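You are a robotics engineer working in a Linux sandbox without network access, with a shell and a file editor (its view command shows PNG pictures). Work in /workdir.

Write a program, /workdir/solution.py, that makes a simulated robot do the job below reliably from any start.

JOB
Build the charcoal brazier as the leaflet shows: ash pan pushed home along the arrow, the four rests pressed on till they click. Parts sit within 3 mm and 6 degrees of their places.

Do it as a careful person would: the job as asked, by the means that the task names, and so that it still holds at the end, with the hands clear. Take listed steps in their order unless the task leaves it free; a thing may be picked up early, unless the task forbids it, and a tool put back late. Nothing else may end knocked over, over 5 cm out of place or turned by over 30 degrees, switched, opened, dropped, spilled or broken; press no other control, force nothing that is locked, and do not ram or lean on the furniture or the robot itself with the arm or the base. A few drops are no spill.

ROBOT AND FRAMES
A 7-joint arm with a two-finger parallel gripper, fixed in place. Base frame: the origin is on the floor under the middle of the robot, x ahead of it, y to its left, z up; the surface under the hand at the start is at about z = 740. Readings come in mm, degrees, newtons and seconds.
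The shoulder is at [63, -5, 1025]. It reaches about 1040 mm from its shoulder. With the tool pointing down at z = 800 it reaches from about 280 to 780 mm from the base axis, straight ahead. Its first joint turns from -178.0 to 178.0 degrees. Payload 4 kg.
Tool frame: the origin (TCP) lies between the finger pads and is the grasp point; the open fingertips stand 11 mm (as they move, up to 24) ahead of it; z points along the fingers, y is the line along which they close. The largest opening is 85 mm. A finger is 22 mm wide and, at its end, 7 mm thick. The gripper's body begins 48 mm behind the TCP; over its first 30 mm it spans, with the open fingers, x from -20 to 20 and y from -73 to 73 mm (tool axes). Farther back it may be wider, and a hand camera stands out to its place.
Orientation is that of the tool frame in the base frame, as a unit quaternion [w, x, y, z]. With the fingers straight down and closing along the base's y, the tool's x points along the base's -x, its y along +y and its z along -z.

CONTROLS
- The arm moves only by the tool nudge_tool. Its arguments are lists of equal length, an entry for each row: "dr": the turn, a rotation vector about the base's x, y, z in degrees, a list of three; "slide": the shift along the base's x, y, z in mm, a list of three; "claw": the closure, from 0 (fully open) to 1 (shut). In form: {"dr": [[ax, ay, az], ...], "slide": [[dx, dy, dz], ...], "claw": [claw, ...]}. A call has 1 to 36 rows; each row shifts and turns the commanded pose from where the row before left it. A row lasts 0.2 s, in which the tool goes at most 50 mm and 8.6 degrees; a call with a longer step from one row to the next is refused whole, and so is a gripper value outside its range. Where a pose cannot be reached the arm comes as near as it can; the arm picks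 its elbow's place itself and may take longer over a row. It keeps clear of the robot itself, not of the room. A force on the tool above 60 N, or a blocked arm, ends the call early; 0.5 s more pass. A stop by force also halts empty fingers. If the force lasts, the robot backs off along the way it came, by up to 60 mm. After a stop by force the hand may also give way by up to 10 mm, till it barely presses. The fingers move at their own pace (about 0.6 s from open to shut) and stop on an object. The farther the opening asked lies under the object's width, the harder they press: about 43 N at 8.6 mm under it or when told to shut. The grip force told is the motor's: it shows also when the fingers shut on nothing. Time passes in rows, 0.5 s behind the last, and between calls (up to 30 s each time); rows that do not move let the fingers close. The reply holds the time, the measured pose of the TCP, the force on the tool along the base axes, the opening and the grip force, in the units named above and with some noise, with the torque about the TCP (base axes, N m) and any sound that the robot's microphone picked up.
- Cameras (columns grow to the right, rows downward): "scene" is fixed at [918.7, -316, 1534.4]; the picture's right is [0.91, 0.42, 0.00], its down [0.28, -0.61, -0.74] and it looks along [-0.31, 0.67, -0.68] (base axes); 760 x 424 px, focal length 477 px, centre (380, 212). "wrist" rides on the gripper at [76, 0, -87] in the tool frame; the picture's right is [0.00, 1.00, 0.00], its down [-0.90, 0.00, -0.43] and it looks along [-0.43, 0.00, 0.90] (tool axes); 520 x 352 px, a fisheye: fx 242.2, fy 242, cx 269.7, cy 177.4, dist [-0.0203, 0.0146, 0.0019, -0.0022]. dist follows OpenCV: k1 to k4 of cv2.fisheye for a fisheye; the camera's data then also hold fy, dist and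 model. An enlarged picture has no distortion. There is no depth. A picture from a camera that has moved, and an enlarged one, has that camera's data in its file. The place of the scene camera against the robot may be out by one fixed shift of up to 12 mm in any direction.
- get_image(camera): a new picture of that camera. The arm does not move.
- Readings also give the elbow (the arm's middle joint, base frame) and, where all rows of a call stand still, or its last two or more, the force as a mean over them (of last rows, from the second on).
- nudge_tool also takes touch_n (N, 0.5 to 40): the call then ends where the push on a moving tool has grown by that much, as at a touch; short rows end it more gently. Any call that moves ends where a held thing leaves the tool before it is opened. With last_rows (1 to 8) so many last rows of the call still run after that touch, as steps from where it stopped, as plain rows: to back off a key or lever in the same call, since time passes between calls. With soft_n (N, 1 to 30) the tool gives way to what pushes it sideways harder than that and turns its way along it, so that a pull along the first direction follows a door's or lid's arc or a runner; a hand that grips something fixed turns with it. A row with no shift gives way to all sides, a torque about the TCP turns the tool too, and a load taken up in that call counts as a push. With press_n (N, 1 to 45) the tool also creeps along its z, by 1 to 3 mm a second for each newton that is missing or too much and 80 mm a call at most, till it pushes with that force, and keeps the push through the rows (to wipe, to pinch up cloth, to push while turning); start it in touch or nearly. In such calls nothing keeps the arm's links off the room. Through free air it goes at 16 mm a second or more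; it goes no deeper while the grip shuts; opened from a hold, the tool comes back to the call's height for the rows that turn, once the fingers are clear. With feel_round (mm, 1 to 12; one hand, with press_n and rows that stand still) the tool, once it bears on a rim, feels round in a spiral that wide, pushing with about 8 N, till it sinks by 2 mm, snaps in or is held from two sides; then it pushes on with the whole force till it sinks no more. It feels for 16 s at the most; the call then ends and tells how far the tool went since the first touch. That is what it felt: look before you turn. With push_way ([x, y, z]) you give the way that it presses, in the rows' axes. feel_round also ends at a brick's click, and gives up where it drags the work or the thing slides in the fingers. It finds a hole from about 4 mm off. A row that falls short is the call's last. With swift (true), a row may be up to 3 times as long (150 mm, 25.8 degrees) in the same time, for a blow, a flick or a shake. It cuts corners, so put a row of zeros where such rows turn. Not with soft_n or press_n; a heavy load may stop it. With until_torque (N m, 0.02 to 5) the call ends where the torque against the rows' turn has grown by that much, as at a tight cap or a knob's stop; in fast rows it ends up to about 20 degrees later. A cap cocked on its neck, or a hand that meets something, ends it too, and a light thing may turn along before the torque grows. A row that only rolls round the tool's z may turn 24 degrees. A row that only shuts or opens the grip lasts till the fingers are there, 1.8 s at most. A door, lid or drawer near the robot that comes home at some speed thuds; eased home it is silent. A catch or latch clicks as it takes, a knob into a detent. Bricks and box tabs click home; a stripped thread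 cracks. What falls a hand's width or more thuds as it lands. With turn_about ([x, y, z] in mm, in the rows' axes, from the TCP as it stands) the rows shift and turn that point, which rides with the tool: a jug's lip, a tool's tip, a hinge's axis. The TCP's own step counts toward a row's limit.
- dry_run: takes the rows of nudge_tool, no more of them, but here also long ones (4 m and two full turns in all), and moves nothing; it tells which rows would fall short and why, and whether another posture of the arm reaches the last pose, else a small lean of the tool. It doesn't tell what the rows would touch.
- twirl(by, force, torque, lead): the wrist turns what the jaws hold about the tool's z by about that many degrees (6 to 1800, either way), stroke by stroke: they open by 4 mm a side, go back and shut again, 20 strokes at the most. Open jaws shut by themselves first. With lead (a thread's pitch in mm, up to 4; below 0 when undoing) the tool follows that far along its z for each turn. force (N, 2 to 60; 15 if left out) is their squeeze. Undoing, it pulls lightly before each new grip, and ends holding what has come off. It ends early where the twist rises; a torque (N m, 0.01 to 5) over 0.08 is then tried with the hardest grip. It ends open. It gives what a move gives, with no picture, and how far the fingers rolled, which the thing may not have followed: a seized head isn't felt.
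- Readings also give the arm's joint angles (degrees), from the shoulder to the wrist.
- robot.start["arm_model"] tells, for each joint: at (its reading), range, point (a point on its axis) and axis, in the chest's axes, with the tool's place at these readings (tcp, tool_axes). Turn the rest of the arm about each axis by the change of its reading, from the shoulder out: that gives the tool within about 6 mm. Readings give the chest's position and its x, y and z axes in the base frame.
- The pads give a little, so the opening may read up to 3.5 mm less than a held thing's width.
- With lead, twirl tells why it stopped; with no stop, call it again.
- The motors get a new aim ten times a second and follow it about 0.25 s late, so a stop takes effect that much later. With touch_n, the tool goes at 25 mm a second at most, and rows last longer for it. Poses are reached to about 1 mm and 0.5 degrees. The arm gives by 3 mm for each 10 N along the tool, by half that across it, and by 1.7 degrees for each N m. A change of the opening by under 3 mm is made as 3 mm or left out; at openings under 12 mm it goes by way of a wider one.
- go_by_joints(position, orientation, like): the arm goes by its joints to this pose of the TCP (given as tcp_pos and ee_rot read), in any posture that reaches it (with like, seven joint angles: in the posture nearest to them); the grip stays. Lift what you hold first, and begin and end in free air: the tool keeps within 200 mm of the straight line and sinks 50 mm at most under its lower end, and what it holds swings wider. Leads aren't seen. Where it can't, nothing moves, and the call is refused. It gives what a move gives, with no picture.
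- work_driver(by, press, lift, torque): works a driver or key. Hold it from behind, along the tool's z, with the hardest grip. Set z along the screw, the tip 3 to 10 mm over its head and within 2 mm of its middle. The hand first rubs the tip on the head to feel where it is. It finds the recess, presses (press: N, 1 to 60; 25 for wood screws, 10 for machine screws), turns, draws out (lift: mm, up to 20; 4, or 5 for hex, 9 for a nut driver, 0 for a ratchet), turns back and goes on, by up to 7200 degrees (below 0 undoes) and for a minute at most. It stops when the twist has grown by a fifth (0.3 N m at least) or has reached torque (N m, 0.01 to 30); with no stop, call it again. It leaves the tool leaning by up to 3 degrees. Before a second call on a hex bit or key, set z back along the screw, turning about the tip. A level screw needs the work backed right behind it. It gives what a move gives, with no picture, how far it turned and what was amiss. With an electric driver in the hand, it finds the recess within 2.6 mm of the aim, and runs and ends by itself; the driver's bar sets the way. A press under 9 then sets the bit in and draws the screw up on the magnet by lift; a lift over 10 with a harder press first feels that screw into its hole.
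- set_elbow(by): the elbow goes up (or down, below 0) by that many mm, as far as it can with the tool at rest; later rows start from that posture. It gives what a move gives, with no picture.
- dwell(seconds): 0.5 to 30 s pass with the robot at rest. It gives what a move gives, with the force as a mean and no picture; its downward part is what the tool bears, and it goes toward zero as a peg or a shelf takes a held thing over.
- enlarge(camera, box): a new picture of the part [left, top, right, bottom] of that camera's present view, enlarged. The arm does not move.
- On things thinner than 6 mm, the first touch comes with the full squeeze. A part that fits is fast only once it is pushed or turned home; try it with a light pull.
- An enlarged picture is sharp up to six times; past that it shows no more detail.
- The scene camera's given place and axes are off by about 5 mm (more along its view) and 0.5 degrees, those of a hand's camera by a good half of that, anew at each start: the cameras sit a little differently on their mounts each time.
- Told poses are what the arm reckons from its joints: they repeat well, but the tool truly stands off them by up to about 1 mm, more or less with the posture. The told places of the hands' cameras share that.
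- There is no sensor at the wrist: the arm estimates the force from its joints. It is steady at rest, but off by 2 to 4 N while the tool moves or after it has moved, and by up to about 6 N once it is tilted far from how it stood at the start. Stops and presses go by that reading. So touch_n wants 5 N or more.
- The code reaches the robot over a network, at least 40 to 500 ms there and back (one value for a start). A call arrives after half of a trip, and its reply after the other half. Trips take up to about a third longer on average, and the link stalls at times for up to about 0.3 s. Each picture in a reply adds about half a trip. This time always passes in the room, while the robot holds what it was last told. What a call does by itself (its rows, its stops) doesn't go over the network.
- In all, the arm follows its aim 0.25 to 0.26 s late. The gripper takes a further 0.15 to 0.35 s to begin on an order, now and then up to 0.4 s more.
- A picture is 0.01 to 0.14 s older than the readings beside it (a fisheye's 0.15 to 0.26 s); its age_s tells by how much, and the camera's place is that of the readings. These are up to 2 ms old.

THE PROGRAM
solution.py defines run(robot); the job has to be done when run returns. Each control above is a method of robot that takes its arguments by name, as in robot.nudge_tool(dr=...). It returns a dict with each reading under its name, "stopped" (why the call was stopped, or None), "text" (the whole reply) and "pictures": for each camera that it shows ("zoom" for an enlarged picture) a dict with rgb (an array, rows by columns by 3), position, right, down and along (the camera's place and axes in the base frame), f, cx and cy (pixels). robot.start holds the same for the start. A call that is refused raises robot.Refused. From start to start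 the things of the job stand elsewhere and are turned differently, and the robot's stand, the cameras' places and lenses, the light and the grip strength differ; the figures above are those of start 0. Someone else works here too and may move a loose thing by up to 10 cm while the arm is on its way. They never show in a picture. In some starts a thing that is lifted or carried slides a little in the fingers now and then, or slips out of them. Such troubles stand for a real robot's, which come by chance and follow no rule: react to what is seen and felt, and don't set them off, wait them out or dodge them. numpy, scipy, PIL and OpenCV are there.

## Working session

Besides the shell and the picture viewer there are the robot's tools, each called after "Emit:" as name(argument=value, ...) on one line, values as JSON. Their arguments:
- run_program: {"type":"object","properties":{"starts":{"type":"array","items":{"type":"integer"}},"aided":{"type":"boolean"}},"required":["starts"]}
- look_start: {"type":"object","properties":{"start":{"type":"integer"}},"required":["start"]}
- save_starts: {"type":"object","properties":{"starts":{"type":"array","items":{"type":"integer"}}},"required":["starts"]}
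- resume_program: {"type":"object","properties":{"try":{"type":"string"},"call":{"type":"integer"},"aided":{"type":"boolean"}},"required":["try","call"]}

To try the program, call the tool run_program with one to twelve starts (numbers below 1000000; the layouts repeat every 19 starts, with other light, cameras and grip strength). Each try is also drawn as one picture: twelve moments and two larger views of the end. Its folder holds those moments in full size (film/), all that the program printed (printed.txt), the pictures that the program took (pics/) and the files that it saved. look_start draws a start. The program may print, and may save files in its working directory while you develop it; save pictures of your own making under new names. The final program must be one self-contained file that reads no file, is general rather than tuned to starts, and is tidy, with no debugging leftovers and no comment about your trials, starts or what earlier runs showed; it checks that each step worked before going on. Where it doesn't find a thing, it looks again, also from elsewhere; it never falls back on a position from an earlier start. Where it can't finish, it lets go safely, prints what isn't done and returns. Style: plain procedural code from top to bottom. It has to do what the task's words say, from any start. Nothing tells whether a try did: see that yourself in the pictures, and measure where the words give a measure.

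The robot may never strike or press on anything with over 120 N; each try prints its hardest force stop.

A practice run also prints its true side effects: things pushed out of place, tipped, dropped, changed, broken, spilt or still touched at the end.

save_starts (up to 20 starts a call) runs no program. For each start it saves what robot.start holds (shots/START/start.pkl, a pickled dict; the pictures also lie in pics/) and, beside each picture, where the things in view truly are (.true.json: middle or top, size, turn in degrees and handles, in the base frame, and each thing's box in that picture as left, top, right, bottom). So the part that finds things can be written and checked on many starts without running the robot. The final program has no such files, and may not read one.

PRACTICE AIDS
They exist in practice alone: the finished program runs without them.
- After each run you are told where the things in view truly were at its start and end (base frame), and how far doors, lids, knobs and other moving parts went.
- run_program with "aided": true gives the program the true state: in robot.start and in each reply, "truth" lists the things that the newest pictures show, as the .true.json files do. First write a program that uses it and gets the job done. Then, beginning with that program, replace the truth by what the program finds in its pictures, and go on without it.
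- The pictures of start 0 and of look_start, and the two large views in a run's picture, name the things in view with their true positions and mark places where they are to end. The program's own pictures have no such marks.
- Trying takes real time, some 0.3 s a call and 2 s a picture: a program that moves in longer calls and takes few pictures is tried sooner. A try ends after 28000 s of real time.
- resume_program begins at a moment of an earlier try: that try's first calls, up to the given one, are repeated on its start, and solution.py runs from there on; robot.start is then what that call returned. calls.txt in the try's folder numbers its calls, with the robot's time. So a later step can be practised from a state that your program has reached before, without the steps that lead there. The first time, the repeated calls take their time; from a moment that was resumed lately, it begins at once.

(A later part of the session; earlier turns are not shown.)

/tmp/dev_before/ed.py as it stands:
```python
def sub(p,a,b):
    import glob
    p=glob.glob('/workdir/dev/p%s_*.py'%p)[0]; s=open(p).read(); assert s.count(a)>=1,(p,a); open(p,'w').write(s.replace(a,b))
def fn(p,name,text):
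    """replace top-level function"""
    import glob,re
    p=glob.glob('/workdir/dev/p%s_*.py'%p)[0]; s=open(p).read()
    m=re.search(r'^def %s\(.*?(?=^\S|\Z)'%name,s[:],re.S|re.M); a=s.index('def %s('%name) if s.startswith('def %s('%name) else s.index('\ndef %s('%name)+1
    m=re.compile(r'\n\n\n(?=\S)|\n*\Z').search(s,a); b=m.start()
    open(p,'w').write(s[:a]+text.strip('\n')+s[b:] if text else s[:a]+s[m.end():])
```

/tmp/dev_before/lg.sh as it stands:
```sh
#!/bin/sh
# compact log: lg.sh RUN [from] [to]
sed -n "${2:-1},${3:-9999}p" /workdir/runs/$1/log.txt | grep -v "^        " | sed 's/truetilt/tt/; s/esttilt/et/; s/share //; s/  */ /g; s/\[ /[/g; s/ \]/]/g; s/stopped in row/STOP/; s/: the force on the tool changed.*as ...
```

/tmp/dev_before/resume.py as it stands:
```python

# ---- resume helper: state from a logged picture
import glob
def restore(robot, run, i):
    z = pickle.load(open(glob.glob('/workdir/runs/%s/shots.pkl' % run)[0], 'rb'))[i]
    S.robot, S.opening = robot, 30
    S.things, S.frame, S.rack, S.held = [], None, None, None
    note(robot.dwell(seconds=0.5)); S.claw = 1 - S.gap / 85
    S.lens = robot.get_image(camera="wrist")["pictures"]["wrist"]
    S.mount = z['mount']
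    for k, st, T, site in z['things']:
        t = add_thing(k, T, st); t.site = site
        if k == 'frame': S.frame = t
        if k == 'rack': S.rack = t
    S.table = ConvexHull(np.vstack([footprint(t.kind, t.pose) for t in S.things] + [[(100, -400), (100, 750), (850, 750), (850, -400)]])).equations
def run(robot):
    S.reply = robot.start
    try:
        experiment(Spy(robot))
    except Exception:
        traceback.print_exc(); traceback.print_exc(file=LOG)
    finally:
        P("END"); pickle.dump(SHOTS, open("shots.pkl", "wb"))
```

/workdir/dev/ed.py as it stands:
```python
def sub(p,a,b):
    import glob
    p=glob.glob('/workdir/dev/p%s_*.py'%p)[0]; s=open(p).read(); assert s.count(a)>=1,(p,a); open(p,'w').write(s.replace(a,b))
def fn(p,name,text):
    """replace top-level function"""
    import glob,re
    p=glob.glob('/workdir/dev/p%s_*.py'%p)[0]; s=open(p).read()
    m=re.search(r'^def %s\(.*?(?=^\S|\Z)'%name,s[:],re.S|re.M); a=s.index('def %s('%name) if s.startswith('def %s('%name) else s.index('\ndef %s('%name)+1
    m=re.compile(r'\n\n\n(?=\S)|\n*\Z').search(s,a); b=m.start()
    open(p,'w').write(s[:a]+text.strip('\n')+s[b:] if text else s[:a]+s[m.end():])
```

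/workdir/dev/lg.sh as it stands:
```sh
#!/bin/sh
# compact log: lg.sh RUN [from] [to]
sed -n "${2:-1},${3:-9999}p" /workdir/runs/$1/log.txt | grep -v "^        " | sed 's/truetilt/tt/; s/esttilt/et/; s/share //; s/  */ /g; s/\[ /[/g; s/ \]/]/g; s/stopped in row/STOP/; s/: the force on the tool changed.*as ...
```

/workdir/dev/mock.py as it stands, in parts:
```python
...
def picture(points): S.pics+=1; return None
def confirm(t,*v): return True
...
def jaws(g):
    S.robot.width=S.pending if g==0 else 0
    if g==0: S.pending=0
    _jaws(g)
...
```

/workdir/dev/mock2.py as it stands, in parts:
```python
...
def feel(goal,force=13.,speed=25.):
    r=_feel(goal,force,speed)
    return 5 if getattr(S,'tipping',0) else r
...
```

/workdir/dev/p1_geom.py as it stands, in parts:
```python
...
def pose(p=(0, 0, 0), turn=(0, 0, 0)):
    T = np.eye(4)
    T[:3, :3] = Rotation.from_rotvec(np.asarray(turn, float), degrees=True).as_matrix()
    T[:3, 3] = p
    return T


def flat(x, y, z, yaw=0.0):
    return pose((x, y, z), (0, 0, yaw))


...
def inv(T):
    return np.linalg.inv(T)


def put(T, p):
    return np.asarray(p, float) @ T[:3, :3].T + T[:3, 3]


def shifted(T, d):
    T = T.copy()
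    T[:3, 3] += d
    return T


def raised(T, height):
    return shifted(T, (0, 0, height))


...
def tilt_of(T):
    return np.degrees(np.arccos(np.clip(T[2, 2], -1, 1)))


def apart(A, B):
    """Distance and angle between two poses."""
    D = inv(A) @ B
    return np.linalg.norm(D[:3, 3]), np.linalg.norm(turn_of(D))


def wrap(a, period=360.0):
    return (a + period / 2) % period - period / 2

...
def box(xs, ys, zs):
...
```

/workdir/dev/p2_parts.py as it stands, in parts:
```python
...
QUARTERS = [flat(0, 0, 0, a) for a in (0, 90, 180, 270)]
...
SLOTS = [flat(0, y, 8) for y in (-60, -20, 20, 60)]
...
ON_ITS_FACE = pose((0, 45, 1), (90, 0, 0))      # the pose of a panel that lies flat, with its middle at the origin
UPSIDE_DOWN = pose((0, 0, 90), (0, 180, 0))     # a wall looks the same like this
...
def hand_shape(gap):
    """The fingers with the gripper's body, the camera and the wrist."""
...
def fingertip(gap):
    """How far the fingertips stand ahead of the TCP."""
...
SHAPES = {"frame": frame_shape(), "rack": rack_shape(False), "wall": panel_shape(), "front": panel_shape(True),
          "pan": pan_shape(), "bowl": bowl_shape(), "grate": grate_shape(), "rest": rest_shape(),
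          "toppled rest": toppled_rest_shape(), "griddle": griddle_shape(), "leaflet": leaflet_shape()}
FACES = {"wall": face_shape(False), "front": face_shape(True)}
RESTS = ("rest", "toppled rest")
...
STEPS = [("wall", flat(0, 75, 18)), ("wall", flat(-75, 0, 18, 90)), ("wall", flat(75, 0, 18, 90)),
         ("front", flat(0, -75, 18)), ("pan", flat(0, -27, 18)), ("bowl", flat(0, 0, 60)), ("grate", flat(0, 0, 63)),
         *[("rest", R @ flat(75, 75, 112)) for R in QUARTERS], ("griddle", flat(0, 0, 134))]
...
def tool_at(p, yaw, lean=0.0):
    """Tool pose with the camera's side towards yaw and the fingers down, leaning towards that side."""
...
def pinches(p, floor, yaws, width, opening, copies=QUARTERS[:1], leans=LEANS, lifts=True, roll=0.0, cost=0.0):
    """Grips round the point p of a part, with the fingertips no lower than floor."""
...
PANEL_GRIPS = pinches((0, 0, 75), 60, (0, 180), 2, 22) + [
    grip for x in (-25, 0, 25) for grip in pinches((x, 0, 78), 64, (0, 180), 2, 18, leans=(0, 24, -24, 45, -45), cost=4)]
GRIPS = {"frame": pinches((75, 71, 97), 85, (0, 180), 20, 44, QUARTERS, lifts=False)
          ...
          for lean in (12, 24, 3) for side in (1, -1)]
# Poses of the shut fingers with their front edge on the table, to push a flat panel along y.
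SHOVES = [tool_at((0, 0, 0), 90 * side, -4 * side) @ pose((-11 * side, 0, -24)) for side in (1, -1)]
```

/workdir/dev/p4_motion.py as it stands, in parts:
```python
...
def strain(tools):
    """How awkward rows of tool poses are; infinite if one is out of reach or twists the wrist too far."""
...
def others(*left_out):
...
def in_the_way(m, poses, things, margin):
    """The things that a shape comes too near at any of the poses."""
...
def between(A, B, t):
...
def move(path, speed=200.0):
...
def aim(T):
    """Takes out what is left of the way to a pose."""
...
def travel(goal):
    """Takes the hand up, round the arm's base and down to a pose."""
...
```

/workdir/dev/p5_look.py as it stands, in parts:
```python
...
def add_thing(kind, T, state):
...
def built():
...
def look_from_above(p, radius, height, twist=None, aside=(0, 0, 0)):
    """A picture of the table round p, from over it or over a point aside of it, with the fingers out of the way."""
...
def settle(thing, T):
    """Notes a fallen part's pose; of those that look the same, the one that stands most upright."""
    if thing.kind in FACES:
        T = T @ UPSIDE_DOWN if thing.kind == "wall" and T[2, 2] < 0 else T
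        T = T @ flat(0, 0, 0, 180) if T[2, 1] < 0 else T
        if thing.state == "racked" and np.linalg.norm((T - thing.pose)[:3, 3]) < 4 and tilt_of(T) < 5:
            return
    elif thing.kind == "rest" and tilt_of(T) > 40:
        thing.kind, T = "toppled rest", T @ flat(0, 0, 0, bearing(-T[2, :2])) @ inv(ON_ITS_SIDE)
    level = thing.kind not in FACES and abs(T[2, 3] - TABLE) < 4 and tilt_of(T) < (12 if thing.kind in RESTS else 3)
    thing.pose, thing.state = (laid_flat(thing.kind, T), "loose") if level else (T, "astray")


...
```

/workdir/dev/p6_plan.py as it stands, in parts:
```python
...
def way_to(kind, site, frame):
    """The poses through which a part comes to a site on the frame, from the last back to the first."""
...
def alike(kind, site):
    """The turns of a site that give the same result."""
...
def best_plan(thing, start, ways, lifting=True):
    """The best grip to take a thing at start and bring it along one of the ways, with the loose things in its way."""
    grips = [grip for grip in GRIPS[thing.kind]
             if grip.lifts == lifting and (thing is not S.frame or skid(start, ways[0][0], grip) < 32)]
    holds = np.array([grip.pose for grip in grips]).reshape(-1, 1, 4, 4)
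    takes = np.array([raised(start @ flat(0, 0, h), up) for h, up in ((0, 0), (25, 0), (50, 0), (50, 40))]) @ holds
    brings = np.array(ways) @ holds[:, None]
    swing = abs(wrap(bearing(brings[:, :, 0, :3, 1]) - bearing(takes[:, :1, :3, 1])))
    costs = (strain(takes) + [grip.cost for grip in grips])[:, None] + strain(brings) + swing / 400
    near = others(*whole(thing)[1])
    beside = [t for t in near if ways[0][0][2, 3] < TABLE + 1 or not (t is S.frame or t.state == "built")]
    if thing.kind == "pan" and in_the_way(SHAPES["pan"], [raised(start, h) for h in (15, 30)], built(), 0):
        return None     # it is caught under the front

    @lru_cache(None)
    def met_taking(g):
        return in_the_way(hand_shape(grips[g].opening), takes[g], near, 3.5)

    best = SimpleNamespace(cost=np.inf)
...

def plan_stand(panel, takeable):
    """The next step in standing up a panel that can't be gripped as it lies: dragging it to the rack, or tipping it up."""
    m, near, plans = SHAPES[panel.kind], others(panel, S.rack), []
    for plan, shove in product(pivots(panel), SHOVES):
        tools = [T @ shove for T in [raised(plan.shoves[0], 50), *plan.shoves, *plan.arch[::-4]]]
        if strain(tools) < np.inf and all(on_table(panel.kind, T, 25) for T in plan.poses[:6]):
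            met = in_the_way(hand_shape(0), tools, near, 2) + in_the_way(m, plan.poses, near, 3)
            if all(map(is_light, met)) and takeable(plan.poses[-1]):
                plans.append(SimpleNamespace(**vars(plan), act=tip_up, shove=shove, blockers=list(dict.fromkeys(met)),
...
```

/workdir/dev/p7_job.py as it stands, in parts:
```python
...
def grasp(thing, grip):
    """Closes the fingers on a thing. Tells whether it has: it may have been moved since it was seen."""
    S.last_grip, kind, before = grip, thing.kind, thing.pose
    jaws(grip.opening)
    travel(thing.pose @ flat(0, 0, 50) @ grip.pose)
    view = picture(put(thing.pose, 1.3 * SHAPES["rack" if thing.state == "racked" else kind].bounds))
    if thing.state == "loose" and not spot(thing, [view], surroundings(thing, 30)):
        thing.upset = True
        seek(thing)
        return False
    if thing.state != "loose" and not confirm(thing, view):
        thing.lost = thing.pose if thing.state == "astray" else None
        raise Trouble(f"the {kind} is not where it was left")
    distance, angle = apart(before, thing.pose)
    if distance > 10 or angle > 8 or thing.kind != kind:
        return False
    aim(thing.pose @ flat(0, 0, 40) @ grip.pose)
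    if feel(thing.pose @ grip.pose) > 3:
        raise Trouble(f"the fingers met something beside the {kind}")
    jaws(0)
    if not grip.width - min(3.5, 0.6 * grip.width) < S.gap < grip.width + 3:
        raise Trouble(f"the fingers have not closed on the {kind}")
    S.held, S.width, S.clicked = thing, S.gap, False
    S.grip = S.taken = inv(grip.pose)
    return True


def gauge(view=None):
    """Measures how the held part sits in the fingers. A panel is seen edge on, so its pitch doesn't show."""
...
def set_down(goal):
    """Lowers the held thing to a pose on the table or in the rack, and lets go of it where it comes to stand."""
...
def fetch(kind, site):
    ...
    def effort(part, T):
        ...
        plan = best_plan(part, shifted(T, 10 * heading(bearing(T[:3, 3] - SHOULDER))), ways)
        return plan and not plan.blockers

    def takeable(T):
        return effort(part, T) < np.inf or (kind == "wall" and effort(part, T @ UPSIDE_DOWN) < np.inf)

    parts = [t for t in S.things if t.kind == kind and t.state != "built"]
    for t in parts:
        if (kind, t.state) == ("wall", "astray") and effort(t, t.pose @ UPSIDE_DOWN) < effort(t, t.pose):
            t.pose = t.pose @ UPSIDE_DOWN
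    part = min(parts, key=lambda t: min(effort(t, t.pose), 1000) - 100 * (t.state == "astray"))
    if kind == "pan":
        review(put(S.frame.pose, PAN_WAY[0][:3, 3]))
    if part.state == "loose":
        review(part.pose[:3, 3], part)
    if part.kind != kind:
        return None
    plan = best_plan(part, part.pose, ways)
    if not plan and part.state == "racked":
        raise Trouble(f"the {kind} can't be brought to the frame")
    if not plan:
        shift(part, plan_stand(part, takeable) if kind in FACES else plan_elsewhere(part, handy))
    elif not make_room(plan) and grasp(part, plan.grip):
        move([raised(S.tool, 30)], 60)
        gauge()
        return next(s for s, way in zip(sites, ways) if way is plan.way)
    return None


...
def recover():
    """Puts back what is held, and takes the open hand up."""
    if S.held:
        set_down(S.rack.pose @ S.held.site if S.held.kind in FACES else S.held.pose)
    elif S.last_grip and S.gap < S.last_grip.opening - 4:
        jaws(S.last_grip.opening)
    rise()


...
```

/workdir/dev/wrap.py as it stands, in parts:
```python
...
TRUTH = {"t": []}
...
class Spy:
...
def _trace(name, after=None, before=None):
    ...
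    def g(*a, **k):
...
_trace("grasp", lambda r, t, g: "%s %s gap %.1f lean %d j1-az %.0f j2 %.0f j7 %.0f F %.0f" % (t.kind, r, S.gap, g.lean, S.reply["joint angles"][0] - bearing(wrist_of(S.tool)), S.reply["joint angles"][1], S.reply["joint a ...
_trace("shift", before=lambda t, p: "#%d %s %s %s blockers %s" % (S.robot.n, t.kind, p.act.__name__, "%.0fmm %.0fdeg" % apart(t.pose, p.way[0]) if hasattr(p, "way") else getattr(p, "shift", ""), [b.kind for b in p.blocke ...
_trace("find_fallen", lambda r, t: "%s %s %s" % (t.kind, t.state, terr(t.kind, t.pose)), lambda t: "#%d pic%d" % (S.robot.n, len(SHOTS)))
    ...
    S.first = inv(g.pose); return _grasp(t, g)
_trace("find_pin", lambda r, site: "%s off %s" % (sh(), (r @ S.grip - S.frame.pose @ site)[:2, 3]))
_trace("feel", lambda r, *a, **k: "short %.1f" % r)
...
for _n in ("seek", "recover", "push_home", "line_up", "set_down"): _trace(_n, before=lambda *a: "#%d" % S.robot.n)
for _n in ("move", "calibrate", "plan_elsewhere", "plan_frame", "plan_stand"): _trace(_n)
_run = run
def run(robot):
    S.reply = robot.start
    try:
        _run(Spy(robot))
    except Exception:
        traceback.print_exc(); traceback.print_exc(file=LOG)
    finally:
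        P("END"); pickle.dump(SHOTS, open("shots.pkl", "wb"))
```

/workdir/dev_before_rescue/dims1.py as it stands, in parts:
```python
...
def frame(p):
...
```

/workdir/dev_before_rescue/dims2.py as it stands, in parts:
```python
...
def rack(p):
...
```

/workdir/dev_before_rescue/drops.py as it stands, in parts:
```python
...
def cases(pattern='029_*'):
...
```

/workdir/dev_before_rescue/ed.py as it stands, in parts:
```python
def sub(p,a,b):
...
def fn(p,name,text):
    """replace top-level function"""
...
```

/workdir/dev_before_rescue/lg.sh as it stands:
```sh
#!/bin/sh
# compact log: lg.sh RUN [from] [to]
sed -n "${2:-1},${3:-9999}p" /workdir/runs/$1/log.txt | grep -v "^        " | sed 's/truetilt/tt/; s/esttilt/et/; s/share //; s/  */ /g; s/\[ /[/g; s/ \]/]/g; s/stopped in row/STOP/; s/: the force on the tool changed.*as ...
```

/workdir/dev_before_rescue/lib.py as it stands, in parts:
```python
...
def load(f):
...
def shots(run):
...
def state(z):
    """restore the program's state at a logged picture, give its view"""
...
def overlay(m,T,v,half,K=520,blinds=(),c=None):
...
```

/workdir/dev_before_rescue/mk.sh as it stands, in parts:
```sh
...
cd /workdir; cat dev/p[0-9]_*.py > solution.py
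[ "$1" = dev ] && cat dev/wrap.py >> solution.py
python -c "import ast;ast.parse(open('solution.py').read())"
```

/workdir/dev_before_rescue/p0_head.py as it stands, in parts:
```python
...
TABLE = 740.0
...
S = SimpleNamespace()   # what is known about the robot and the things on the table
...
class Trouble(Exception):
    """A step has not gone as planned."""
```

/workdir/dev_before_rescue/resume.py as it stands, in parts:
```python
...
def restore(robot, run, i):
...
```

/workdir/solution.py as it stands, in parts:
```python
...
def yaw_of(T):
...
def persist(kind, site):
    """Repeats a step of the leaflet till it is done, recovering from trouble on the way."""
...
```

```bash
cd /workdir && export OMP_NUM_THREADS=1 && cp -r dev/p6_plan.py dev/old_tipup_plan.txt && cp dev/p7_job.py dev/old_tipup_job.txt && python - <<'E'
import sys; sys.path.insert(0,'dev')
from ed import *
sub(2,'''
# Poses of the shut fingers with their front edge on the table, to push a flat panel along y.
SHOVES = [tool_at((0, 0, 0), 90 * side, -4 * side) @ pose((-11 * side, 0, -24)) for side in (1, -1)]''','')
sub(2,"pinches((x, 0, 78), 64, (0, 180), 2, 18,","pinches((x, 0, 78), 64, (0, 180), 2, 20,")
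fn(6,'pivots','''
def plan_scoop(panel, goals):
    """How to get a finger under an edge of a lying panel, and raise that edge till the panel lies between the pads."""
    m, near, best = SHAPES[panel.kind], others(panel), None
    opening, depth = 34, 13
    hand, props = hand_shape(opening), in_the_way(m, [panel.pose], near, 2)
    for edge, x, slope, yaw in product(range(4), (0, 25, -25, 52, -52), (40, 50, 60, 70), (0, 180)):
        wide, deep = (68, 45)[::1 - 2 * (edge % 2)]
        seat = flat(0, -deep, 0) @ inv(QUARTERS[edge]) @ ON_ITS_FACE    # the panel in the axes of its far edge
        hinge, rim = panel.pose @ inv(seat), (x, -2 * deep, 0)
        tipped = [hinge @ pose(turn=(-a, 0, 0)) for a in np.linspace(0, slope, 9)]
        under = hinge @ pose(turn=(90 - slope, 0, 0)) @ tool_at((0, opening / 2, fingertip(opening) - depth), yaw)
        path = [shifted(under, put(T, rim) - hinge[:3, 3]) for T in tipped]
        entry = shifted(path[0], -3 * hinge[:3, 1])
        path = [raised(entry @ flat(0, 0, -35), 40), entry @ flat(0, 0, -35), entry, *path]
        on_edge = abs(x) < wide - 14 and (abs(x) > 50 or (panel.kind, edge) != ("front", 2))
        if not on_edge or strain(path) == np.inf or put(entry, hand.skin)[:, 2].min() < TABLE + 0.5:
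            continue
        hold = inv(seat) @ pose(rim, (90, 0, 0)) @ tool_at((0, 1, fingertip(2) - depth), yaw)
        ways = [[raised(T, h) for h in (0, 30, 90)] for T in goals if (T @ hold)[2, 2] < -0.9]
        way = min(ways, key=lambda way: strain(np.array(way) @ hold), default=None)
        poses = [raised(T @ seat, 5) for T in tipped[1:]]
        blockers = list(dict.fromkeys(in_the_way(hand, path, near, 1.5) + in_the_way(m, poses, near, -0.5)))
        if way is None or not all(map(is_light, blockers)):
            continue
        cost = strain(np.array(way) @ hold) + strain(path) + abs(slope - 47) / 6 + abs(x) / 30 + 2 * (edge % 2)
        cost += sum(20 if t in props else 6 for t in blockers) + 2 * bool(in_the_way(hand, path, near, 4))
        if cost < (best.cost if best else np.inf):
            grip = SimpleNamespace(pose=hold, width=2, opening=opening, cost=0)
            best = SimpleNamespace(act=scoop, cost=cost, grip=grip, way=way, path=path, blockers=blockers,
                                   sweep=[(hand, path), (m, poses)])
    return best
''')
fn(6,'plan_stand','''
def stands(panel):
    """The poses in which a panel can stand in its slot of the rack: on any edge, and facing either way."""
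    return [S.rack.pose @ panel.site @ R @ pose((0, 0, half), (0, turn, 0)) @ flat(0, 0, -45)
            for R in QUARTERS[::2] for turn, half in ((0, 45), (90, 68), (180, 45), (270, 68))]


def plan_rerack(panel, takeable):
    """How to stand a fallen panel in the rack, such that it can be taken from there."""
    goals = [T for T in stands(panel) if takeable(T)]
    ways = [[raised(T, h) for h in (0, 30, 90)] for T in goals]
    plan = ways and (best_plan(panel, panel.pose, ways) or plan_scoop(panel, goals))
    if not plan:
        raise Trouble(f"the {panel.kind} lies where the fingers can't get hold of it")
    return plan
''')
sub(6,'''    beside = [t for t in near if ways[0][0][2, 3] < TABLE + 1 or not (t is S.frame or t.state == "built")]''',
'''    beside = [t for t in near if ways[0][0][2, 3] < TABLE + 1 or not (t in (S.frame, S.rack) or t.state == "built")]''')
fn(7,'tip_up','''
def scoop(panel, plan):
    """Gets a finger under an edge of a lying panel, raises that edge, grips it and stands the panel in the rack."""
    S.last_grip, before = plan.grip, panel.pose
    jaws(plan.grip.opening)
    if not confirm(panel, look_from_above(put(before, SHAPES[panel.kind].middle), 110, 300)) or apart(before, panel.pose)[0] > 5:
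        panel.lost = panel.pose
        return
    _, outside, entry, *way = plan.path
    travel(outside)
    aim(outside)
    panel.lost = panel.pose
    if feel(entry, 10) > 3:
        raise Trouble(f"the finger does not get under the {panel.kind}")
    move(way, 30)
    close_on(panel, plan.grip)
    move([raised(S.tool, 30)], 60)
    gauge()
    set_down(plan.way[0])
''')
sub(7,'''    jaws(0)
    if not grip.width - min(3.5, 0.6 * grip.width) < S.gap < grip.width + 3:
        raise Trouble(f"the fingers have not closed on the {kind}")
    S.held, S.width, S.clicked = thing, S.gap, False
    S.grip = S.taken = inv(grip.pose)
    return True
''','''    close_on(thing, grip)
    return True


def close_on(thing, grip):
    jaws(0)
    if not grip.width - min(3.5, 0.6 * grip.width) < S.gap < grip.width + 3:
        raise Trouble(f"the fingers have not closed on the {thing.kind}")
    S.held, S.width, S.clicked, thing.lost = thing, S.gap, False, None
    S.grip = S.taken = inv(grip.pose)
''')
sub(7,'plan_stand(part, takeable)','plan_rerack(part, takeable)')
sub(7,'''        if (kind, t.state) == ("wall", "astray") and effort(t, t.pose @ UPSIDE_DOWN) < effort(t, t.pose):''',
'''        if kind == "wall" and t.upset and effort(t, t.pose @ UPSIDE_DOWN) < effort(t, t.pose):''')
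sub(7,'''    if S.held:
        set_down(S.rack.pose @ S.held.site if S.held.kind in FACES else S.held.pose)
''','''    if S.held and S.held.kind in FACES:
        set_down(min(stands(S.held), key=lambda T: strain([T @ inv(S.grip)]) + 9 * (T @ inv(S.grip))[2, 2]))
    elif S.held:
        set_down(S.held.pose)
''')
s=open('dev/wrap.py').read().replace('"plan_stand"','"plan_rerack"').replace('''"%.0fmm %.0fdeg" % apart(t.pose, p.way[0]) if hasattr(p, "way")''','''"%.0fmm %.0fdeg" % apart(t.pose, p.way[0]) if hasattr(p, "way")''')
s=s.replace('''_trace("find_pin"''','''_close_on = close_on
def close_on(t, g):
    S.first = inv(g.pose)
    try: _close_on(t, g)
    finally: t.kind in FACES and t.state == "astray" and P("  close_on gap", S.gap, "tool tilt %.0f" % (180 - tilt_of(S.tool)), "at", g.pose[:3, 3])
_trace("find_pin"''')
open('dev/wrap.py','w').write(s)
E
python - <<'E'
exec(open('/workdir/dev/drops.py').read().split("if __name__")[0])
for i,(run,kind,T,Z,a) in enumerate(cases()):
    if not os.path.exists('dev/loc/%d.pkl'%i) or kind not in FACES: continue
    P=pickle.load(open('dev/loc/%d.pkl'%i,'rb')); v=state(Z[0]); S.held=None
    t=add_thing(kind,P,'astray'); settle(t,P)
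    t.site=next(s for s in SLOTS if not any(u.state=='racked' and np.allclose(u.site,s) for u in S.things))
    site=next(s for k,s in STEPS if k==kind and not any(np.linalg.norm(b.site[:3,3]-s[:3,3])<5 for b in built()))
    ways=[way_to(kind,s,S.frame.pose) for s in alike(kind,site)]
    tk=lambda T: bool(best_plan(t,T,ways) or kind=='wall' and best_plan(t,T@UPSIDE_DOWN,ways))
    try: p=plan_rerack(t,tk); print(i,run,'call',Z[0]['call'],kind,[int(tk(T)) for T in stands(t)],p.act.__name__,'%.1f'%p.cost,p.grip.pose[:3,3],[b.kind for b in p.blockers], 'tilt %.0f'%(180-tilt_of(p.path[0])) if p.act is scoop else '')
    except Trouble as e: print(i,kind,[int(tk(T)) for T in stands(t)],e)
E
cat runs/022_start46/printed.txt | tail -5; dev/lg.sh 022_start46 | grep -n "left the\|=====" | head; head -5 runs/029_start57/calls.txt
```

```text
0 029_start57 call 109 wall [1, 1, 1, 1, 1, 1, 1, 1] scoop 24.8 [ 25.  -0. 101.] ['rest'] tilt 20
7 029_start58 call 110 wall [1, 1, 1, 1, 1, 1, 1, 1] scoop 1.5 [-25.  -0. 101.] [] tilt 13
9 029_start58 call 158 front [1, 0, 0, 1, 1, 1, 0, 0] carry 0.3 [ 0.  0. 84.] [] 
15 wall [1, 1, 1, 1, 1, 1, 1, 1] the wall lies where the fingers can't get hold of it
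21 029_start62 call 68 wall [1, 1, 1, 1, 1, 1, 1, 1] scoop 4.7 [-79.  -0.  45.] [] tilt 39
23 029_start62 call 115 front [1, 0, 0, 1, 1, 1, 0, 0] carry 0.2 [ 0.  0. 84.] [] 
26 029_start63 call 87 wall [1, 1, 1, 1, 1, 1, 1, 1] scoop 8.7 [79. -0. 70.] [] tilt 23
27 029_start63 call 111 wall [1, 1, 1, 1, 1, 1, 1, 1] scoop 35.8 [79. -0. 70.] ['bowl', 'rest'] tilt 28
28 wall [1, 1, 1, 1, 1, 1, 1, 1] the wall lies where the fingers can't get hold of it
31 029_start64 call 87 wall [1, 1, 1, 1, 1, 1, 1, 1] carry 0.4 [ 0.  0. 84.] [] 
35 029_start65 call 68 wall [1, 1, 1, 1, 1, 1, 1, 1] scoop 8.6 [  0.  -0. 101.] ['bowl'] tilt 42
42 029_start66 call 125 front [1, 1, 0, 1, 1, 1, 0, 1] scoop 2.6 [-79.  -0.  45.] [] tilt 40
46 029_start68 call 137 wall [1, 1, 1, 1, 1, 1, 1, 1] carry 0.4 [ 0.  0. 84.] [] 
47 front [1, 1, 0, 1, 1, 1, 0, 1] the front lies where the fingers can't get hold of it
Trying again: the fingers have not closed on the wall
Trying again: the fingers have not closed on the wall
Trying again: the fingers have not closed on the wall
Trying again: the fingers have not closed on the wall
Stopped: the fingers have not closed on the wall. Not done: wall, front, pan, bowl, grate, rest, rest, rest, rest, griddle
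2: 44 install ======== wall #24
15: 104 install ======== wall #50
28: 143 install ======== wall #76
35: 158 #88 rows 6 tcp [285.9 398.7 970.] F [-1.3 -0.5 0.1] gap 0.0 touch None STOP 6: the held thing left the tool; the commande thud
36: 161 !! move #88 the wall has left the fingers
38: 163 install ======== wall #89
44: 181 install ======== wall #99
50: 198 install ======== wall #109
56: 212 install ======== wall #119
62: 230 install ======== wall #129
1 4.6 s nudge_tool
2 5.7 s dwell
3 5.8 s enlarge
4 8.3 s nudge_tool
5 9.4 s dwell
```

```bash
cd /workdir && cat > dev/exp8.py <<'E'

def experiment(robot):
    """resume after a drop of runs/029 (or a real slip), and go on with that step"""
    import os
    here = np.array(robot.start["tcp_pos"]) if "tcp_pos" in robot.start else None
    if here is None: here = np.array(robot.dwell(seconds=0.5)["tcp_pos"])
    best = None
    for d in glob.glob('/workdir/runs/029_*'):
        if not os.path.exists(d + '/drops.pkl'): continue
        Z = pickle.load(open(d + '/shots.pkl', 'rb'))
        for kind, T, first in pickle.load(open(d + '/drops.pkl', 'rb')):
            e = np.linalg.norm(Z[first]['tool'][:3, 3] - here)
            if best is None or e < best[0]: best = e, os.path.basename(d), kind, T, first
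    e, run, kind, T, first = best
    print(run, kind, first, e)
    restore(robot, run, first)
    t = add_thing(kind, T, "racked" if kind in FACES else "loose"); t.lost = T
    if kind in FACES:
        t.site = next(s for s in SLOTS if not any(u.state == 'racked' and np.allclose(u.site, s) for u in S.things)); t.pose = S.rack.pose @ t.site
    else: t.pose = flat(*T[:2, 3], TABLE, yaw_of(T))
    site = next(s for k, s in STEPS if k == kind and not any(np.linalg.norm(b.site[:3, 3] - s[:3, 3]) < 5 for b in built()))
    S.things = [u for u in S.things if u is t or u.kind != kind or u.state == "built" or kind == "rest"]
    persist(kind, site)
    print("DONE")
E
cat dev/p[0-9]_*.py dev/wrap.py dev/resume.py dev/exp8.py > solution.py; sed -i 's/^    S.reply = robot.start$/    S.reply = dict(robot.start)/' solution.py; sed -n '108,112p' runs/029_start58/calls.txt
```

```text
108 192.2 s nudge_tool
109 193.4 s dwell
110 193.6 s enlarge
111 195.8 s nudge_tool
112 197.0 s dwell
```

Emit:
resume_program(try="029_start62", call=67, aided=true)

```text
start 62: the program ran to its end; ended at 146 s after 2 calls; force stops 0; side effects: none; picture: runs/031_start62/film.png
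truly, at the start (base frame, mm): brazier frame middle [665.0, 15.0, 803.0], turned -101.0 degrees; brazier front middle [413.0, 280.0, 793.0], turned -90.0 degrees; brazier wall middle [453.0, 280.0, 793.0], turned -90.0 degrees; brazier wall middle [497.0, 280.0, 793.0], turned -90.0 degrees; brazier wall middle [537.0, 280.0, 793.0], turned -90.0 degrees; ash pan middle [459.0, -98.0, 757.0], turned -15.0 degrees; fire bowl middle [839.0, 336.0, 775.0], turned -178.0 degrees; fire grate middle [469.0, -302.0, 756.0], turned -87.0 degrees; round griddle middle [650.0, -367.0, 760.0], turned -169.0 degrees; griddle rest middle [427.0, 446.0, 755.0], turned 102.0 degrees; griddle rest middle [495.0, 474.0, 755.0], turned 152.0 degrees; griddle rest middle [633.0, 197.0, 755.0], turned -49.0 degrees; griddle rest middle [408.0, -434.0, 755.0], turned 88.0 degrees
truly, at the end (base frame, mm): brazier frame middle [665.0, 15.0, 803.0], turned -101.0 degrees; brazier front middle [413.0, 280.0, 793.0], turned -90.0 degrees; brazier wall middle [739.0, 0.0, 803.0], turned -101.0 degrees; brazier wall middle [699.0, 136.0, 752.0], turned -178.0 degrees; brazier wall middle [537.0, 280.0, 793.0], turned -90.0 degrees; ash pan middle [459.0, -98.0, 757.0], turned -15.0 degrees; fire bowl middle [839.0, 336.0, 775.0], turned -178.0 degrees; fire grate middle [469.0, -302.0, 756.0], turned -87.0 degrees; round griddle middle [650.0, -367.0, 760.0], turned -169.0 degrees; griddle rest middle [427.0, 446.0, 755.0], turned 102.0 degrees; griddle rest middle [495.0, 474.0, 755.0], turned 152.0 degrees; griddle rest middle [633.0, 198.0, 755.0], turned -46.0 degrees; griddle rest middle [408.0, -434.0, 755.0], turned 88.0 degrees
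029_start62 wall 15 0.2236067977500171
Traceback (most recent call last):
  File "solution.py", line 2062, in run
    experiment(Spy(robot))
    ~~~~~~~~~~^^^^^^^^^^^^
  File "solution.py", line 2085, in experiment
    t.site = next(s for s in SLOTS if not any(u.state == 'racked' and np.allclose(u.site, s) for u in S.things)); t.pose = S.rack.pose @ t.site
             ~~~~^^^^^^^^^^^^^^^^^^^^^^^^^^^^^^^^^^^^^^^^^^^^^^^^^^^^^^^^^^^^^^^^^^^^^^^^^^^^^^^^^^^^^^^^^^^^^^^
  File "solution.py", line 2085, in <genexpr>
    t.site = next(s for s in SLOTS if not any(u.state == 'racked' and np.allclose(u.site, s) for u in S.things)); t.pose = S.rack.pose @ t.site
                                          ~~~^^^^^^^^^^^^^^^^^^^^^^^^^^^^^^^^^^^^^^^^^^^^^^^^^^^^^^^^^^^^^^^^^^
  File "solution.py", line 2085, in <genexpr>
    t.site = next(s for s in SLOTS if not any(u.state == 'racked' and np.allclose(u.site, s) for u in S.things)); t.pose = S.rack.pose @ t.site
                                                                      ~~~~~~~~~~~^^^^^^^^^^^
TypeError: unsupported operand type(s) for -: 'NoneType' and 'float'
```

```bash
cd /workdir && sed -i "s/if not any(u.state == 'racked' and np.allclose/if not any(u is not t and u.state == 'racked' and np.allclose/" dev/exp8.py && cat > dev/mkx.sh <<'E'
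#!/bin/sh
cd /workdir; cat dev/p[0-9]_*.py dev/wrap.py dev/resume.py dev/$1.py > solution.py
E
chmod +x dev/mkx.sh; dev/mkx.sh exp8
```

```text
(no output)
```

Emit:
resume_program(try="029_start62", call=67, aided=true)

```text
start 62: the program ran to its end; ended at 193 s after 23 calls; force stops 0; side effects: none; picture: runs/032_start62/film.png
truly, at the start (base frame, mm): brazier frame middle [665.0, 15.0, 803.0], turned -101.0 degrees; brazier front middle [413.0, 280.0, 793.0], turned -90.0 degrees; brazier wall middle [453.0, 280.0, 793.0], turned -90.0 degrees; brazier wall middle [497.0, 280.0, 793.0], turned -90.0 degrees; brazier wall middle [537.0, 280.0, 793.0], turned -90.0 degrees; ash pan middle [459.0, -98.0, 757.0], turned -15.0 degrees; fire bowl middle [839.0, 336.0, 775.0], turned -178.0 degrees; fire grate middle [469.0, -302.0, 756.0], turned -87.0 degrees; round griddle middle [650.0, -367.0, 760.0], turned -169.0 degrees; griddle rest middle [427.0, 446.0, 755.0], turned 102.0 degrees; griddle rest middle [495.0, 474.0, 755.0], turned 152.0 degrees; griddle rest middle [633.0, 197.0, 755.0], turned -49.0 degrees; griddle rest middle [408.0, -434.0, 755.0], turned 88.0 degrees
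truly, at the end (base frame, mm): brazier frame middle [665.0, 15.0, 803.0], turned -101.0 degrees; brazier front middle [413.0, 280.0, 793.0], turned -90.0 degrees; brazier wall middle [739.0, 0.0, 803.0], turned -101.0 degrees; brazier wall middle [699.0, 136.0, 752.0], turned -178.0 degrees; brazier wall middle [537.0, 280.0, 793.0], turned -90.0 degrees; ash pan middle [459.0, -98.0, 757.0], turned -15.0 degrees; fire bowl middle [839.0, 336.0, 775.0], turned -178.0 degrees; fire grate middle [469.0, -302.0, 756.0], turned -87.0 degrees; round griddle middle [650.0, -367.0, 760.0], turned -169.0 degrees; griddle rest middle [427.0, 446.0, 755.0], turned 102.0 degrees; griddle rest middle [495.0, 474.0, 755.0], turned 152.0 degrees; griddle rest middle [633.0, 198.0, 755.0], turned -46.0 degrees
029_start62 wall 15 0.2236067977500171
Trying again: the wall lies where the fingers can't get hold of it
Trying again: the wall lies where the fingers can't get hold of it
Trying again: the wall lies where the fingers can't get hold of it
Trying again: the wall lies where the fingers can't get hold of it
Trying again: the wall lies where the fingers can't get hold of it
Trying again: the wall lies where the fingers can't get hold of it
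Trying again: the wall lies where the fingers can't get hold of it
Trying again: the wall lies where the fingers can't get hold of it
Trying again: the wall lies where the fingers can't get hold of it
Trying again: the wall lies where the fingers can't get hold of it
Traceback (most recent call last):
  File "solution.py", line 2062, in run
    experiment(Spy(robot))
    ~~~~~~~~~~^^^^^^^^^^^^
  File "solution.py", line 2089, in experiment
    persist(kind, site)
    ~~~~~~~^^^^^^^^^^^^
  File "solution.py", line 1914, in persist
    if install(kind, site):
       ~~~~~~~^^^^^^^^^^^^
  File "solution.py", line 1989, in g
    r = f(*a, **k)
  File "solution.py", line 1877, in install
    site = fetch(kind, site)
  File "solution.py", line 1841, in fetch
    shift(part, plan_rerack(part, takeable) if kind in FACES else plan_elsewhere(part, handy))
                ~~~~~~~~~~~^^^^^^^^^^^^^^^^
  File "solution.py", line 1989, in g
    r = f(*a, **k)
  File "solution.py", line 1459, in plan_rerack
    raise Trouble(f"the {panel.kind} lies where the fingers can't get hold of it")
<run_path>.Trouble: the wall lies where the fingers can't get hold of it
```

```bash
cd /workdir; dev/lg.sh 032_start62 | head -70
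```

```text
 145 install ======== wall #2
 145 find_fallen #2 pic0
 157 confirm frame True pic2 [0.83] err [-1.6 -0.7 -2.] yaw 0.2 tt 0 et 0.0
 178 settle wall astray pic5 1.0 at [697.6 136.3 754.2] err [-1.4 0.3 2.2] yaw -2.5 tt 79 et 79.3
 193 confirm bowl True pic6 [0.85] err [-1.2 -1.4 0.] yaw -0.8 tt 0 et 0.0
 193 confirm rest True pic6 [0.63] err [-0.4 0.2 -1.2] yaw 0.0 tt 0 et 0.0
 193 find_fallen wall astray err [-1.4 0.3 2.2] yaw -2.5 tt 79 et 79.3
 193 !! plan_rerack #23 the wall lies where the fingers can't get hold of it
 193 recover #23
 193 install ======== wall #23
 193 !! plan_rerack #23 the wall lies where the fingers can't get hold of it
 193 recover #23
 193 install ======== wall #23
 193 !! plan_rerack #23 the wall lies where the fingers can't get hold of it
 193 recover #23
 193 install ======== wall #23
 193 !! plan_rerack #23 the wall lies where the fingers can't get hold of it
 193 recover #23
 193 install ======== wall #23
 193 !! plan_rerack #23 the wall lies where the fingers can't get hold of it
 193 recover #23
 193 install ======== wall #23
 193 !! plan_rerack #23 the wall lies where the fingers can't get hold of it
 193 recover #23
 193 install ======== wall #23
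 193 !! plan_rerack #23 the wall lies where the fingers can't get hold of it
 193 recover #23
 193 install ======== wall #23
 193 !! plan_rerack #23 the wall lies where the fingers can't get hold of it
 193 recover #23
 193 install ======== wall #23
 193 !! plan_rerack #23 the wall lies where the fingers can't get hold of it
 193 recover #23
 193 install ======== wall #23
 193 !! plan_rerack #23 the wall lies where the fingers can't get hold of it
Traceback (most recent call last):
 File "solution.py", line 2062, in run
 experiment(Spy(robot))
 ~~~~~~~~~~^^^^^^^^^^^^
 File "solution.py", line 2089, in experiment
 persist(kind, site)
 ~~~~~~~^^^^^^^^^^^^
 File "solution.py", line 1914, in persist
 if install(kind, site):
 ~~~~~~~^^^^^^^^^^^^
 File "solution.py", line 1989, in g
 r = f(*a, **k)
 File "solution.py", line 1877, in install
 site = fetch(kind, site)
 File "solution.py", line 1841, in fetch
 shift(part, plan_rerack(part, takeable) if kind in FACES else plan_elsewhere(part, handy))
 File "solution.py", line 1989, in g
 r = f(*a, **k)
 File "solution.py", line 1459, in plan_rerack
 raise Trouble(f"the {panel.kind} lies where the fingers can't get hold of it")
<run_path>.Trouble: the wall lies where the fingers can't get hold of it
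 193 END
```

```bash
cd /workdir && export OMP_NUM_THREADS=1 && python - <<'E'
import sys; sys.path.insert(0,'dev')
from ed import *
sub(6,'''    opening, depth = 34, 13
    hand, props = hand_shape(opening), in_the_way(m, [panel.pose], near, 2)
    for edge, x, slope, yaw in product(range(4), (0, 25, -25, 52, -52), (40, 50, 60, 70), (0, 180)):
''','''    opening, props = 34, in_the_way(m, [panel.pose], near, 2)
    hand, spots = hand_shape(opening), (0, 16, -16, 32, -32, 55, -55)
    for edge, x, slope, depth, yaw in product(range(4), spots, (40, 50, 60, 70), (13, 9), (0, 180)):
''')
sub(6,"abs(x) < wide - 14","abs(x) < wide - 12")
sub(6,"< TABLE + 0.5:","< TABLE:")
sub(6,"abs(x) / 30 + 2 * (edge % 2)","abs(x) / 30 + 2 * (edge % 2) - depth / 2")
E
cat > dev/t_scoop2.py <<'E'
exec(open('/workdir/dev/lib.py').read())
from collections import Counter
Z=shots(sys.argv[1]); v=state(Z[int(sys.argv[2])]); t=[u for u in S.things if u.state=='astray'][0]
print(t.pose)
p=plan_scoop(t,stands(t)); print(p and (p.cost,p.grip.pose,p.blockers,180-tilt_of(p.path[0])))
im=overlay(FACES[t.kind],t.pose,v,200,700); cv2.imwrite('/tmp/m.png',im[...,::-1])
E
python dev/t_scoop2.py 032_start62 6
```

```text
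[[  1.     0.04   0.03 696.11]
 [  0.03   0.19  -0.98 180.45]
 [ -0.04   0.98   0.19 745.79]
 [  0.     0.     0.     1.  ]]
(np.float64(-1.8477236897067253), array([[  0.,   0.,   1., -83.],
       [  0.,   1.,  -0.,  -0.],
       [ -1.,   0.,   0.,  45.],
       [  0.,   0.,   0.,   1.]]), [], np.float64(38.87557312402953))
```

View /tmp/m.png

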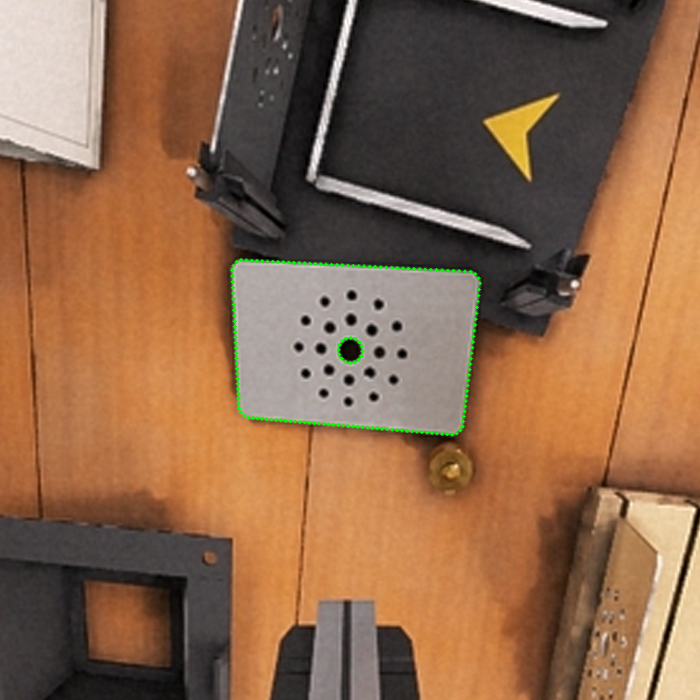

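```bash
cd /workdir && export OMP_NUM_THREADS=1 && python - <<'E'
import sys; sys.path.insert(0,'dev')
from ed import *
sub(5,'''    level = thing.kind not in FACES and abs(T[2, 3] - TABLE) < 4 and tilt_of(T) < (12 if thing.kind in RESTS else 3)
''','''    air = put(T, SHAPES[thing.kind].skin)[:, 2].min() - TABLE
    T = raised(T, -air) if air < 4 else T
    level = thing.kind not in FACES and air < 4 and tilt_of(T) < (12 if thing.kind in RESTS else 3)
''')
E
dev/mkx.sh exp8
```

```text
(no output)
```

Emit:
resume_program(try="029_start62", call=67, aided=true)

```text
start 62: the program ran to its end; ended at 457 s after 121 calls; force stops 0; side effects: none; picture: runs/033_start62/film.png
truly, at the start (base frame, mm): brazier frame middle [665.0, 15.0, 803.0], turned -101.0 degrees; brazier front middle [413.0, 280.0, 793.0], turned -90.0 degrees; brazier wall middle [453.0, 280.0, 793.0], turned -90.0 degrees; brazier wall middle [497.0, 280.0, 793.0], turned -90.0 degrees; brazier wall middle [537.0, 280.0, 793.0], turned -90.0 degrees; ash pan middle [459.0, -98.0, 757.0], turned -15.0 degrees; fire bowl middle [839.0, 336.0, 775.0], turned -178.0 degrees; fire grate middle [469.0, -302.0, 756.0], turned -87.0 degrees; round griddle middle [650.0, -367.0, 760.0], turned -169.0 degrees; griddle rest middle [427.0, 446.0, 755.0], turned 102.0 degrees; griddle rest middle [495.0, 474.0, 755.0], turned 152.0 degrees; griddle rest middle [633.0, 197.0, 755.0], turned -49.0 degrees; griddle rest middle [408.0, -434.0, 755.0], turned 88.0 degrees
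truly, at the end (base frame, mm): brazier frame middle [665.0, 15.0, 803.0], turned -101.0 degrees; brazier front middle [413.0, 280.0, 793.0], turned -90.0 degrees; brazier wall middle [739.0, 0.0, 803.0], turned -101.0 degrees; brazier wall middle [714.0, 147.0, 751.0], turned -179.0 degrees; brazier wall middle [537.0, 280.0, 793.0], turned -90.0 degrees; ash pan middle [459.0, -98.0, 757.0], turned -15.0 degrees; fire bowl middle [839.0, 336.0, 775.0], turned -178.0 degrees; fire grate middle [469.0, -302.0, 756.0], turned -87.0 degrees; round griddle middle [650.0, -367.0, 760.0], turned -169.0 degrees; griddle rest middle [427.0, 446.0, 755.0], turned 102.0 degrees; griddle rest middle [495.0, 474.0, 755.0], turned 152.0 degrees; griddle rest middle [633.0, 198.0, 755.0], turned -46.0 degrees; griddle rest middle [408.0, -434.0, 755.0], turned 88.0 degrees; charcoal brazier leaflet middle [932.0, -164.0, 873.0], turned -94.0 degrees
029_start62 wall 15 0.2236067977500171
Trying again: the fingers have not closed on the wall
Trying again: the fingers have not closed on the wall
Trying again: the fingers have not closed on the wall
Trying again: the wall lies where the fingers can't get hold of it
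Trying again: the wall lies where the fingers can't get hold of it
Trying again: the wall lies where the fingers can't get hold of it
Trying again: the wall lies where the fingers can't get hold of it
Trying again: the wall lies where the fingers can't get hold of it
Trying again: the wall lies where the fingers can't get hold of it
Trying again: the wall lies where the fingers can't get hold of it
Traceback (most recent call last):
  File "solution.py", line 2064, in run
    experiment(Spy(robot))
    ~~~~~~~~~~^^^^^^^^^^^^
  File "solution.py", line 2091, in experiment
    persist(kind, site)
    ~~~~~~~^^^^^^^^^^^^
  File "solution.py", line 1916, in persist
    if install(kind, site):
       ~~~~~~~^^^^^^^^^^^^
  File "solution.py", line 1991, in g
    r = f(*a, **k)
  File "solution.py", line 1879, in install
    site = fetch(kind, site)
  File "solution.py", line 1843, in fetch
    shift(part, plan_rerack(part, takeable) if kind in FACES else plan_elsewhere(part, handy))
                ~~~~~~~~~~~^^^^^^^^^^^^^^^^
  File "solution.py", line 1991, in g
    r = f(*a, **k)
  File "solution.py", line 1461, in plan_rerack
    raise Trouble(f"the {panel.kind} lies where the fingers can't get hold of it")
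<run_path>.Trouble: the wall lies where the fingers can't get hold of it
```

```bash
cd /workdir; dev/lg.sh 033_start62 | grep -v '^ File\|^ [~^a-z]' | head -50
```

```text
 145 install ======== wall #2
 145 find_fallen #2 pic0
 157 confirm frame True pic2 [0.77] err [-1.1 -0.7 -2.] yaw 0.0 tt 0 et 0.0
 181 settle wall astray pic5 1.0 at [697.7 136.3 751.9] err [-1.3 0.3 -0.1] yaw -2.3 tt 79 et 79.3
 200 confirm rest True pic6 [0.87] err [0. -0. -1.2] yaw 0.0 tt 0 et 0.0
 200 find_fallen wall astray err [-1.3 0.3 -0.1] yaw -2.3 tt 79 et 79.3
 200 shift #23 wall scoop 258mm 88deg blockers []
 206 confirm wall True pic7 [0.98] err [-1.4 -0.1 1.1] yaw -1.1 tt 79 et 79.3
 216 #30 rows 7 tcp [631.7 139.1 774.4] F [0.3 -0.1 -0.1] gap 34.1 touch 10 
 218 feel short 0.3
 224 close_on gap 0.0 tool tilt 39 at [-83. -0. 45.]
 224 !! shift #32 the fingers have not closed on the wall
 224 recover #32
 227 install ======== wall #34
 227 find_fallen #34 pic8
 240 confirm frame True pic10 [0.9] err [-1.1 -0.3 -2.] yaw 0.2 tt 0 et 0.0
 266 settle wall astray pic13 1.0 at [703.1 139.3 751.7] err [-0.9 0.3 -0.3] yaw -1.7 tt 80 et 79.7
 284 confirm frame True pic14 [0.92] err [-1.5 -0.6 -2.] yaw 0.1 tt 0 et 0.0
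 284 confirm bowl True pic14 [0.8] err [-1.3 -1.5 -0.] yaw -0.8 tt 0 et 0.0
 284 confirm rest True pic14 [0.89] err [-0.8 0.4 -1.2] yaw 0.0 tt 0 et 0.0
 284 find_fallen wall astray err [-1. -0. -0.3] yaw -1.8 tt 80 et 79.7
 284 shift #55 wall scoop 261mm 88deg blockers []
 290 confirm wall True pic15 [0.98] err [-1.1 0.1 1.1] yaw -0.9 tt 80 et 79.4
 299 #63 rows 8 tcp [636.9 141.1 774.2] F [-0.2 -0.6 0.4] gap 34.1 touch 10 
 302 feel short 0.4
 308 close_on gap 0.0 tool tilt 39 at [-83. -0. 45.]
 308 !! shift #65 the fingers have not closed on the wall
 308 recover #65
 311 install ======== wall #67
 311 find_fallen #67 pic16
 324 confirm frame True pic18 [0.87] err [-1. 0.2 -2.] yaw 0.2 tt 0 et 0.0
 350 settle wall astray pic21 1.0 at [709.9 145.4 750.9] err [-0.1 0.4 -0.1] yaw -2.0 tt 80 et 80.3
 371 confirm frame True pic22 [0.92] err [-1. -1. -2.] yaw 0.1 tt 0 et 0.0
 371 confirm bowl True pic22 [0.82] err [-1.2 -1.7 -0.] yaw -0.6 tt 0 et 0.0
 371 confirm rest True pic22 [0.85] err [-0.3 -0.1 -1.2] yaw 0.0 tt 0 et 0.0
 371 find_fallen wall astray err [0. -1. -0.1] yaw -2.1 tt 80 et 80.3
 371 shift #88 wall scoop 264mm 88deg blockers []
 377 confirm wall True pic23 [0.96] err [-0.6 0.1 1.3] yaw -1.6 tt 80 et 80.0
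 386 #96 rows 8 tcp [651.7 147.1 770.8] F [0. -0.1 0.8] gap 34.1 touch 10 
 388 feel short 0.9
 396 close_on gap 0.0 tool tilt 20 at [-83. -0. 45.]
 396 !! shift #98 the fingers have not closed on the wall
 396 recover #98
 399 install ======== wall #100
 399 find_fallen #100 pic24
 411 confirm frame True pic26 [0.88] err [-1.4 -0.4 -2.] yaw 0.2 tt 0 et 0.0
 437 settle wall astray pic29 1.0 at [713.6 146.4 750.5] err [-0.4 -0.6 -0.5] yaw -1.8 tt 81 et 80.6
 456 confirm frame True pic30 [0.92] err [-0.8 -0.7 -2.] yaw 0.1 tt 0 et 0.0
 456 confirm rest True pic30 [0.8] err [-0.1 -0.1 -1.2] yaw 0.0 tt 0 et 0.0
 456 find_fallen wall astray err [0.4 -1. -0.5] yaw -2.0 tt 81 et 80.6
```

```bash
cd /workdir && cat > dev/exp9.py <<'E'

def tw(tag, p):
    picture(np.vstack([put(S.tool, box((-30, 30), (-60, 60), (-10, 70)))]))
    ts = [a for a in TRUTH['t'] if a['name'].endswith('wall')]
    a = min(ts, key=lambda a: np.linalg.norm(np.subtract(a['centre'][:2], p[:2]))) if ts else None
    print(tag, 'tcp', S.tool[:3, 3], 'gap', S.gap, 'F', S.reply['contact_force'], a and (a['centre'], a.get('tilt'), a['yaw']))
def experiment(robot):
    restore(robot, '033_start62', 7)
    t = [u for u in S.things if u.state == 'astray'][0]
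    plan = plan_scoop(t, stands(t)); p = put(t.pose, SHAPES['wall'].middle)
    tw('entry', p)
    path = plan.path[3:]
    for k, T in enumerate([path[0], between(path[0], path[1], .33), between(path[0], path[1], .66), path[1], path[2]]):
        move([T], 30); tw(k, p)
E
dev/mkx.sh exp9
```

```text
(no output)
```

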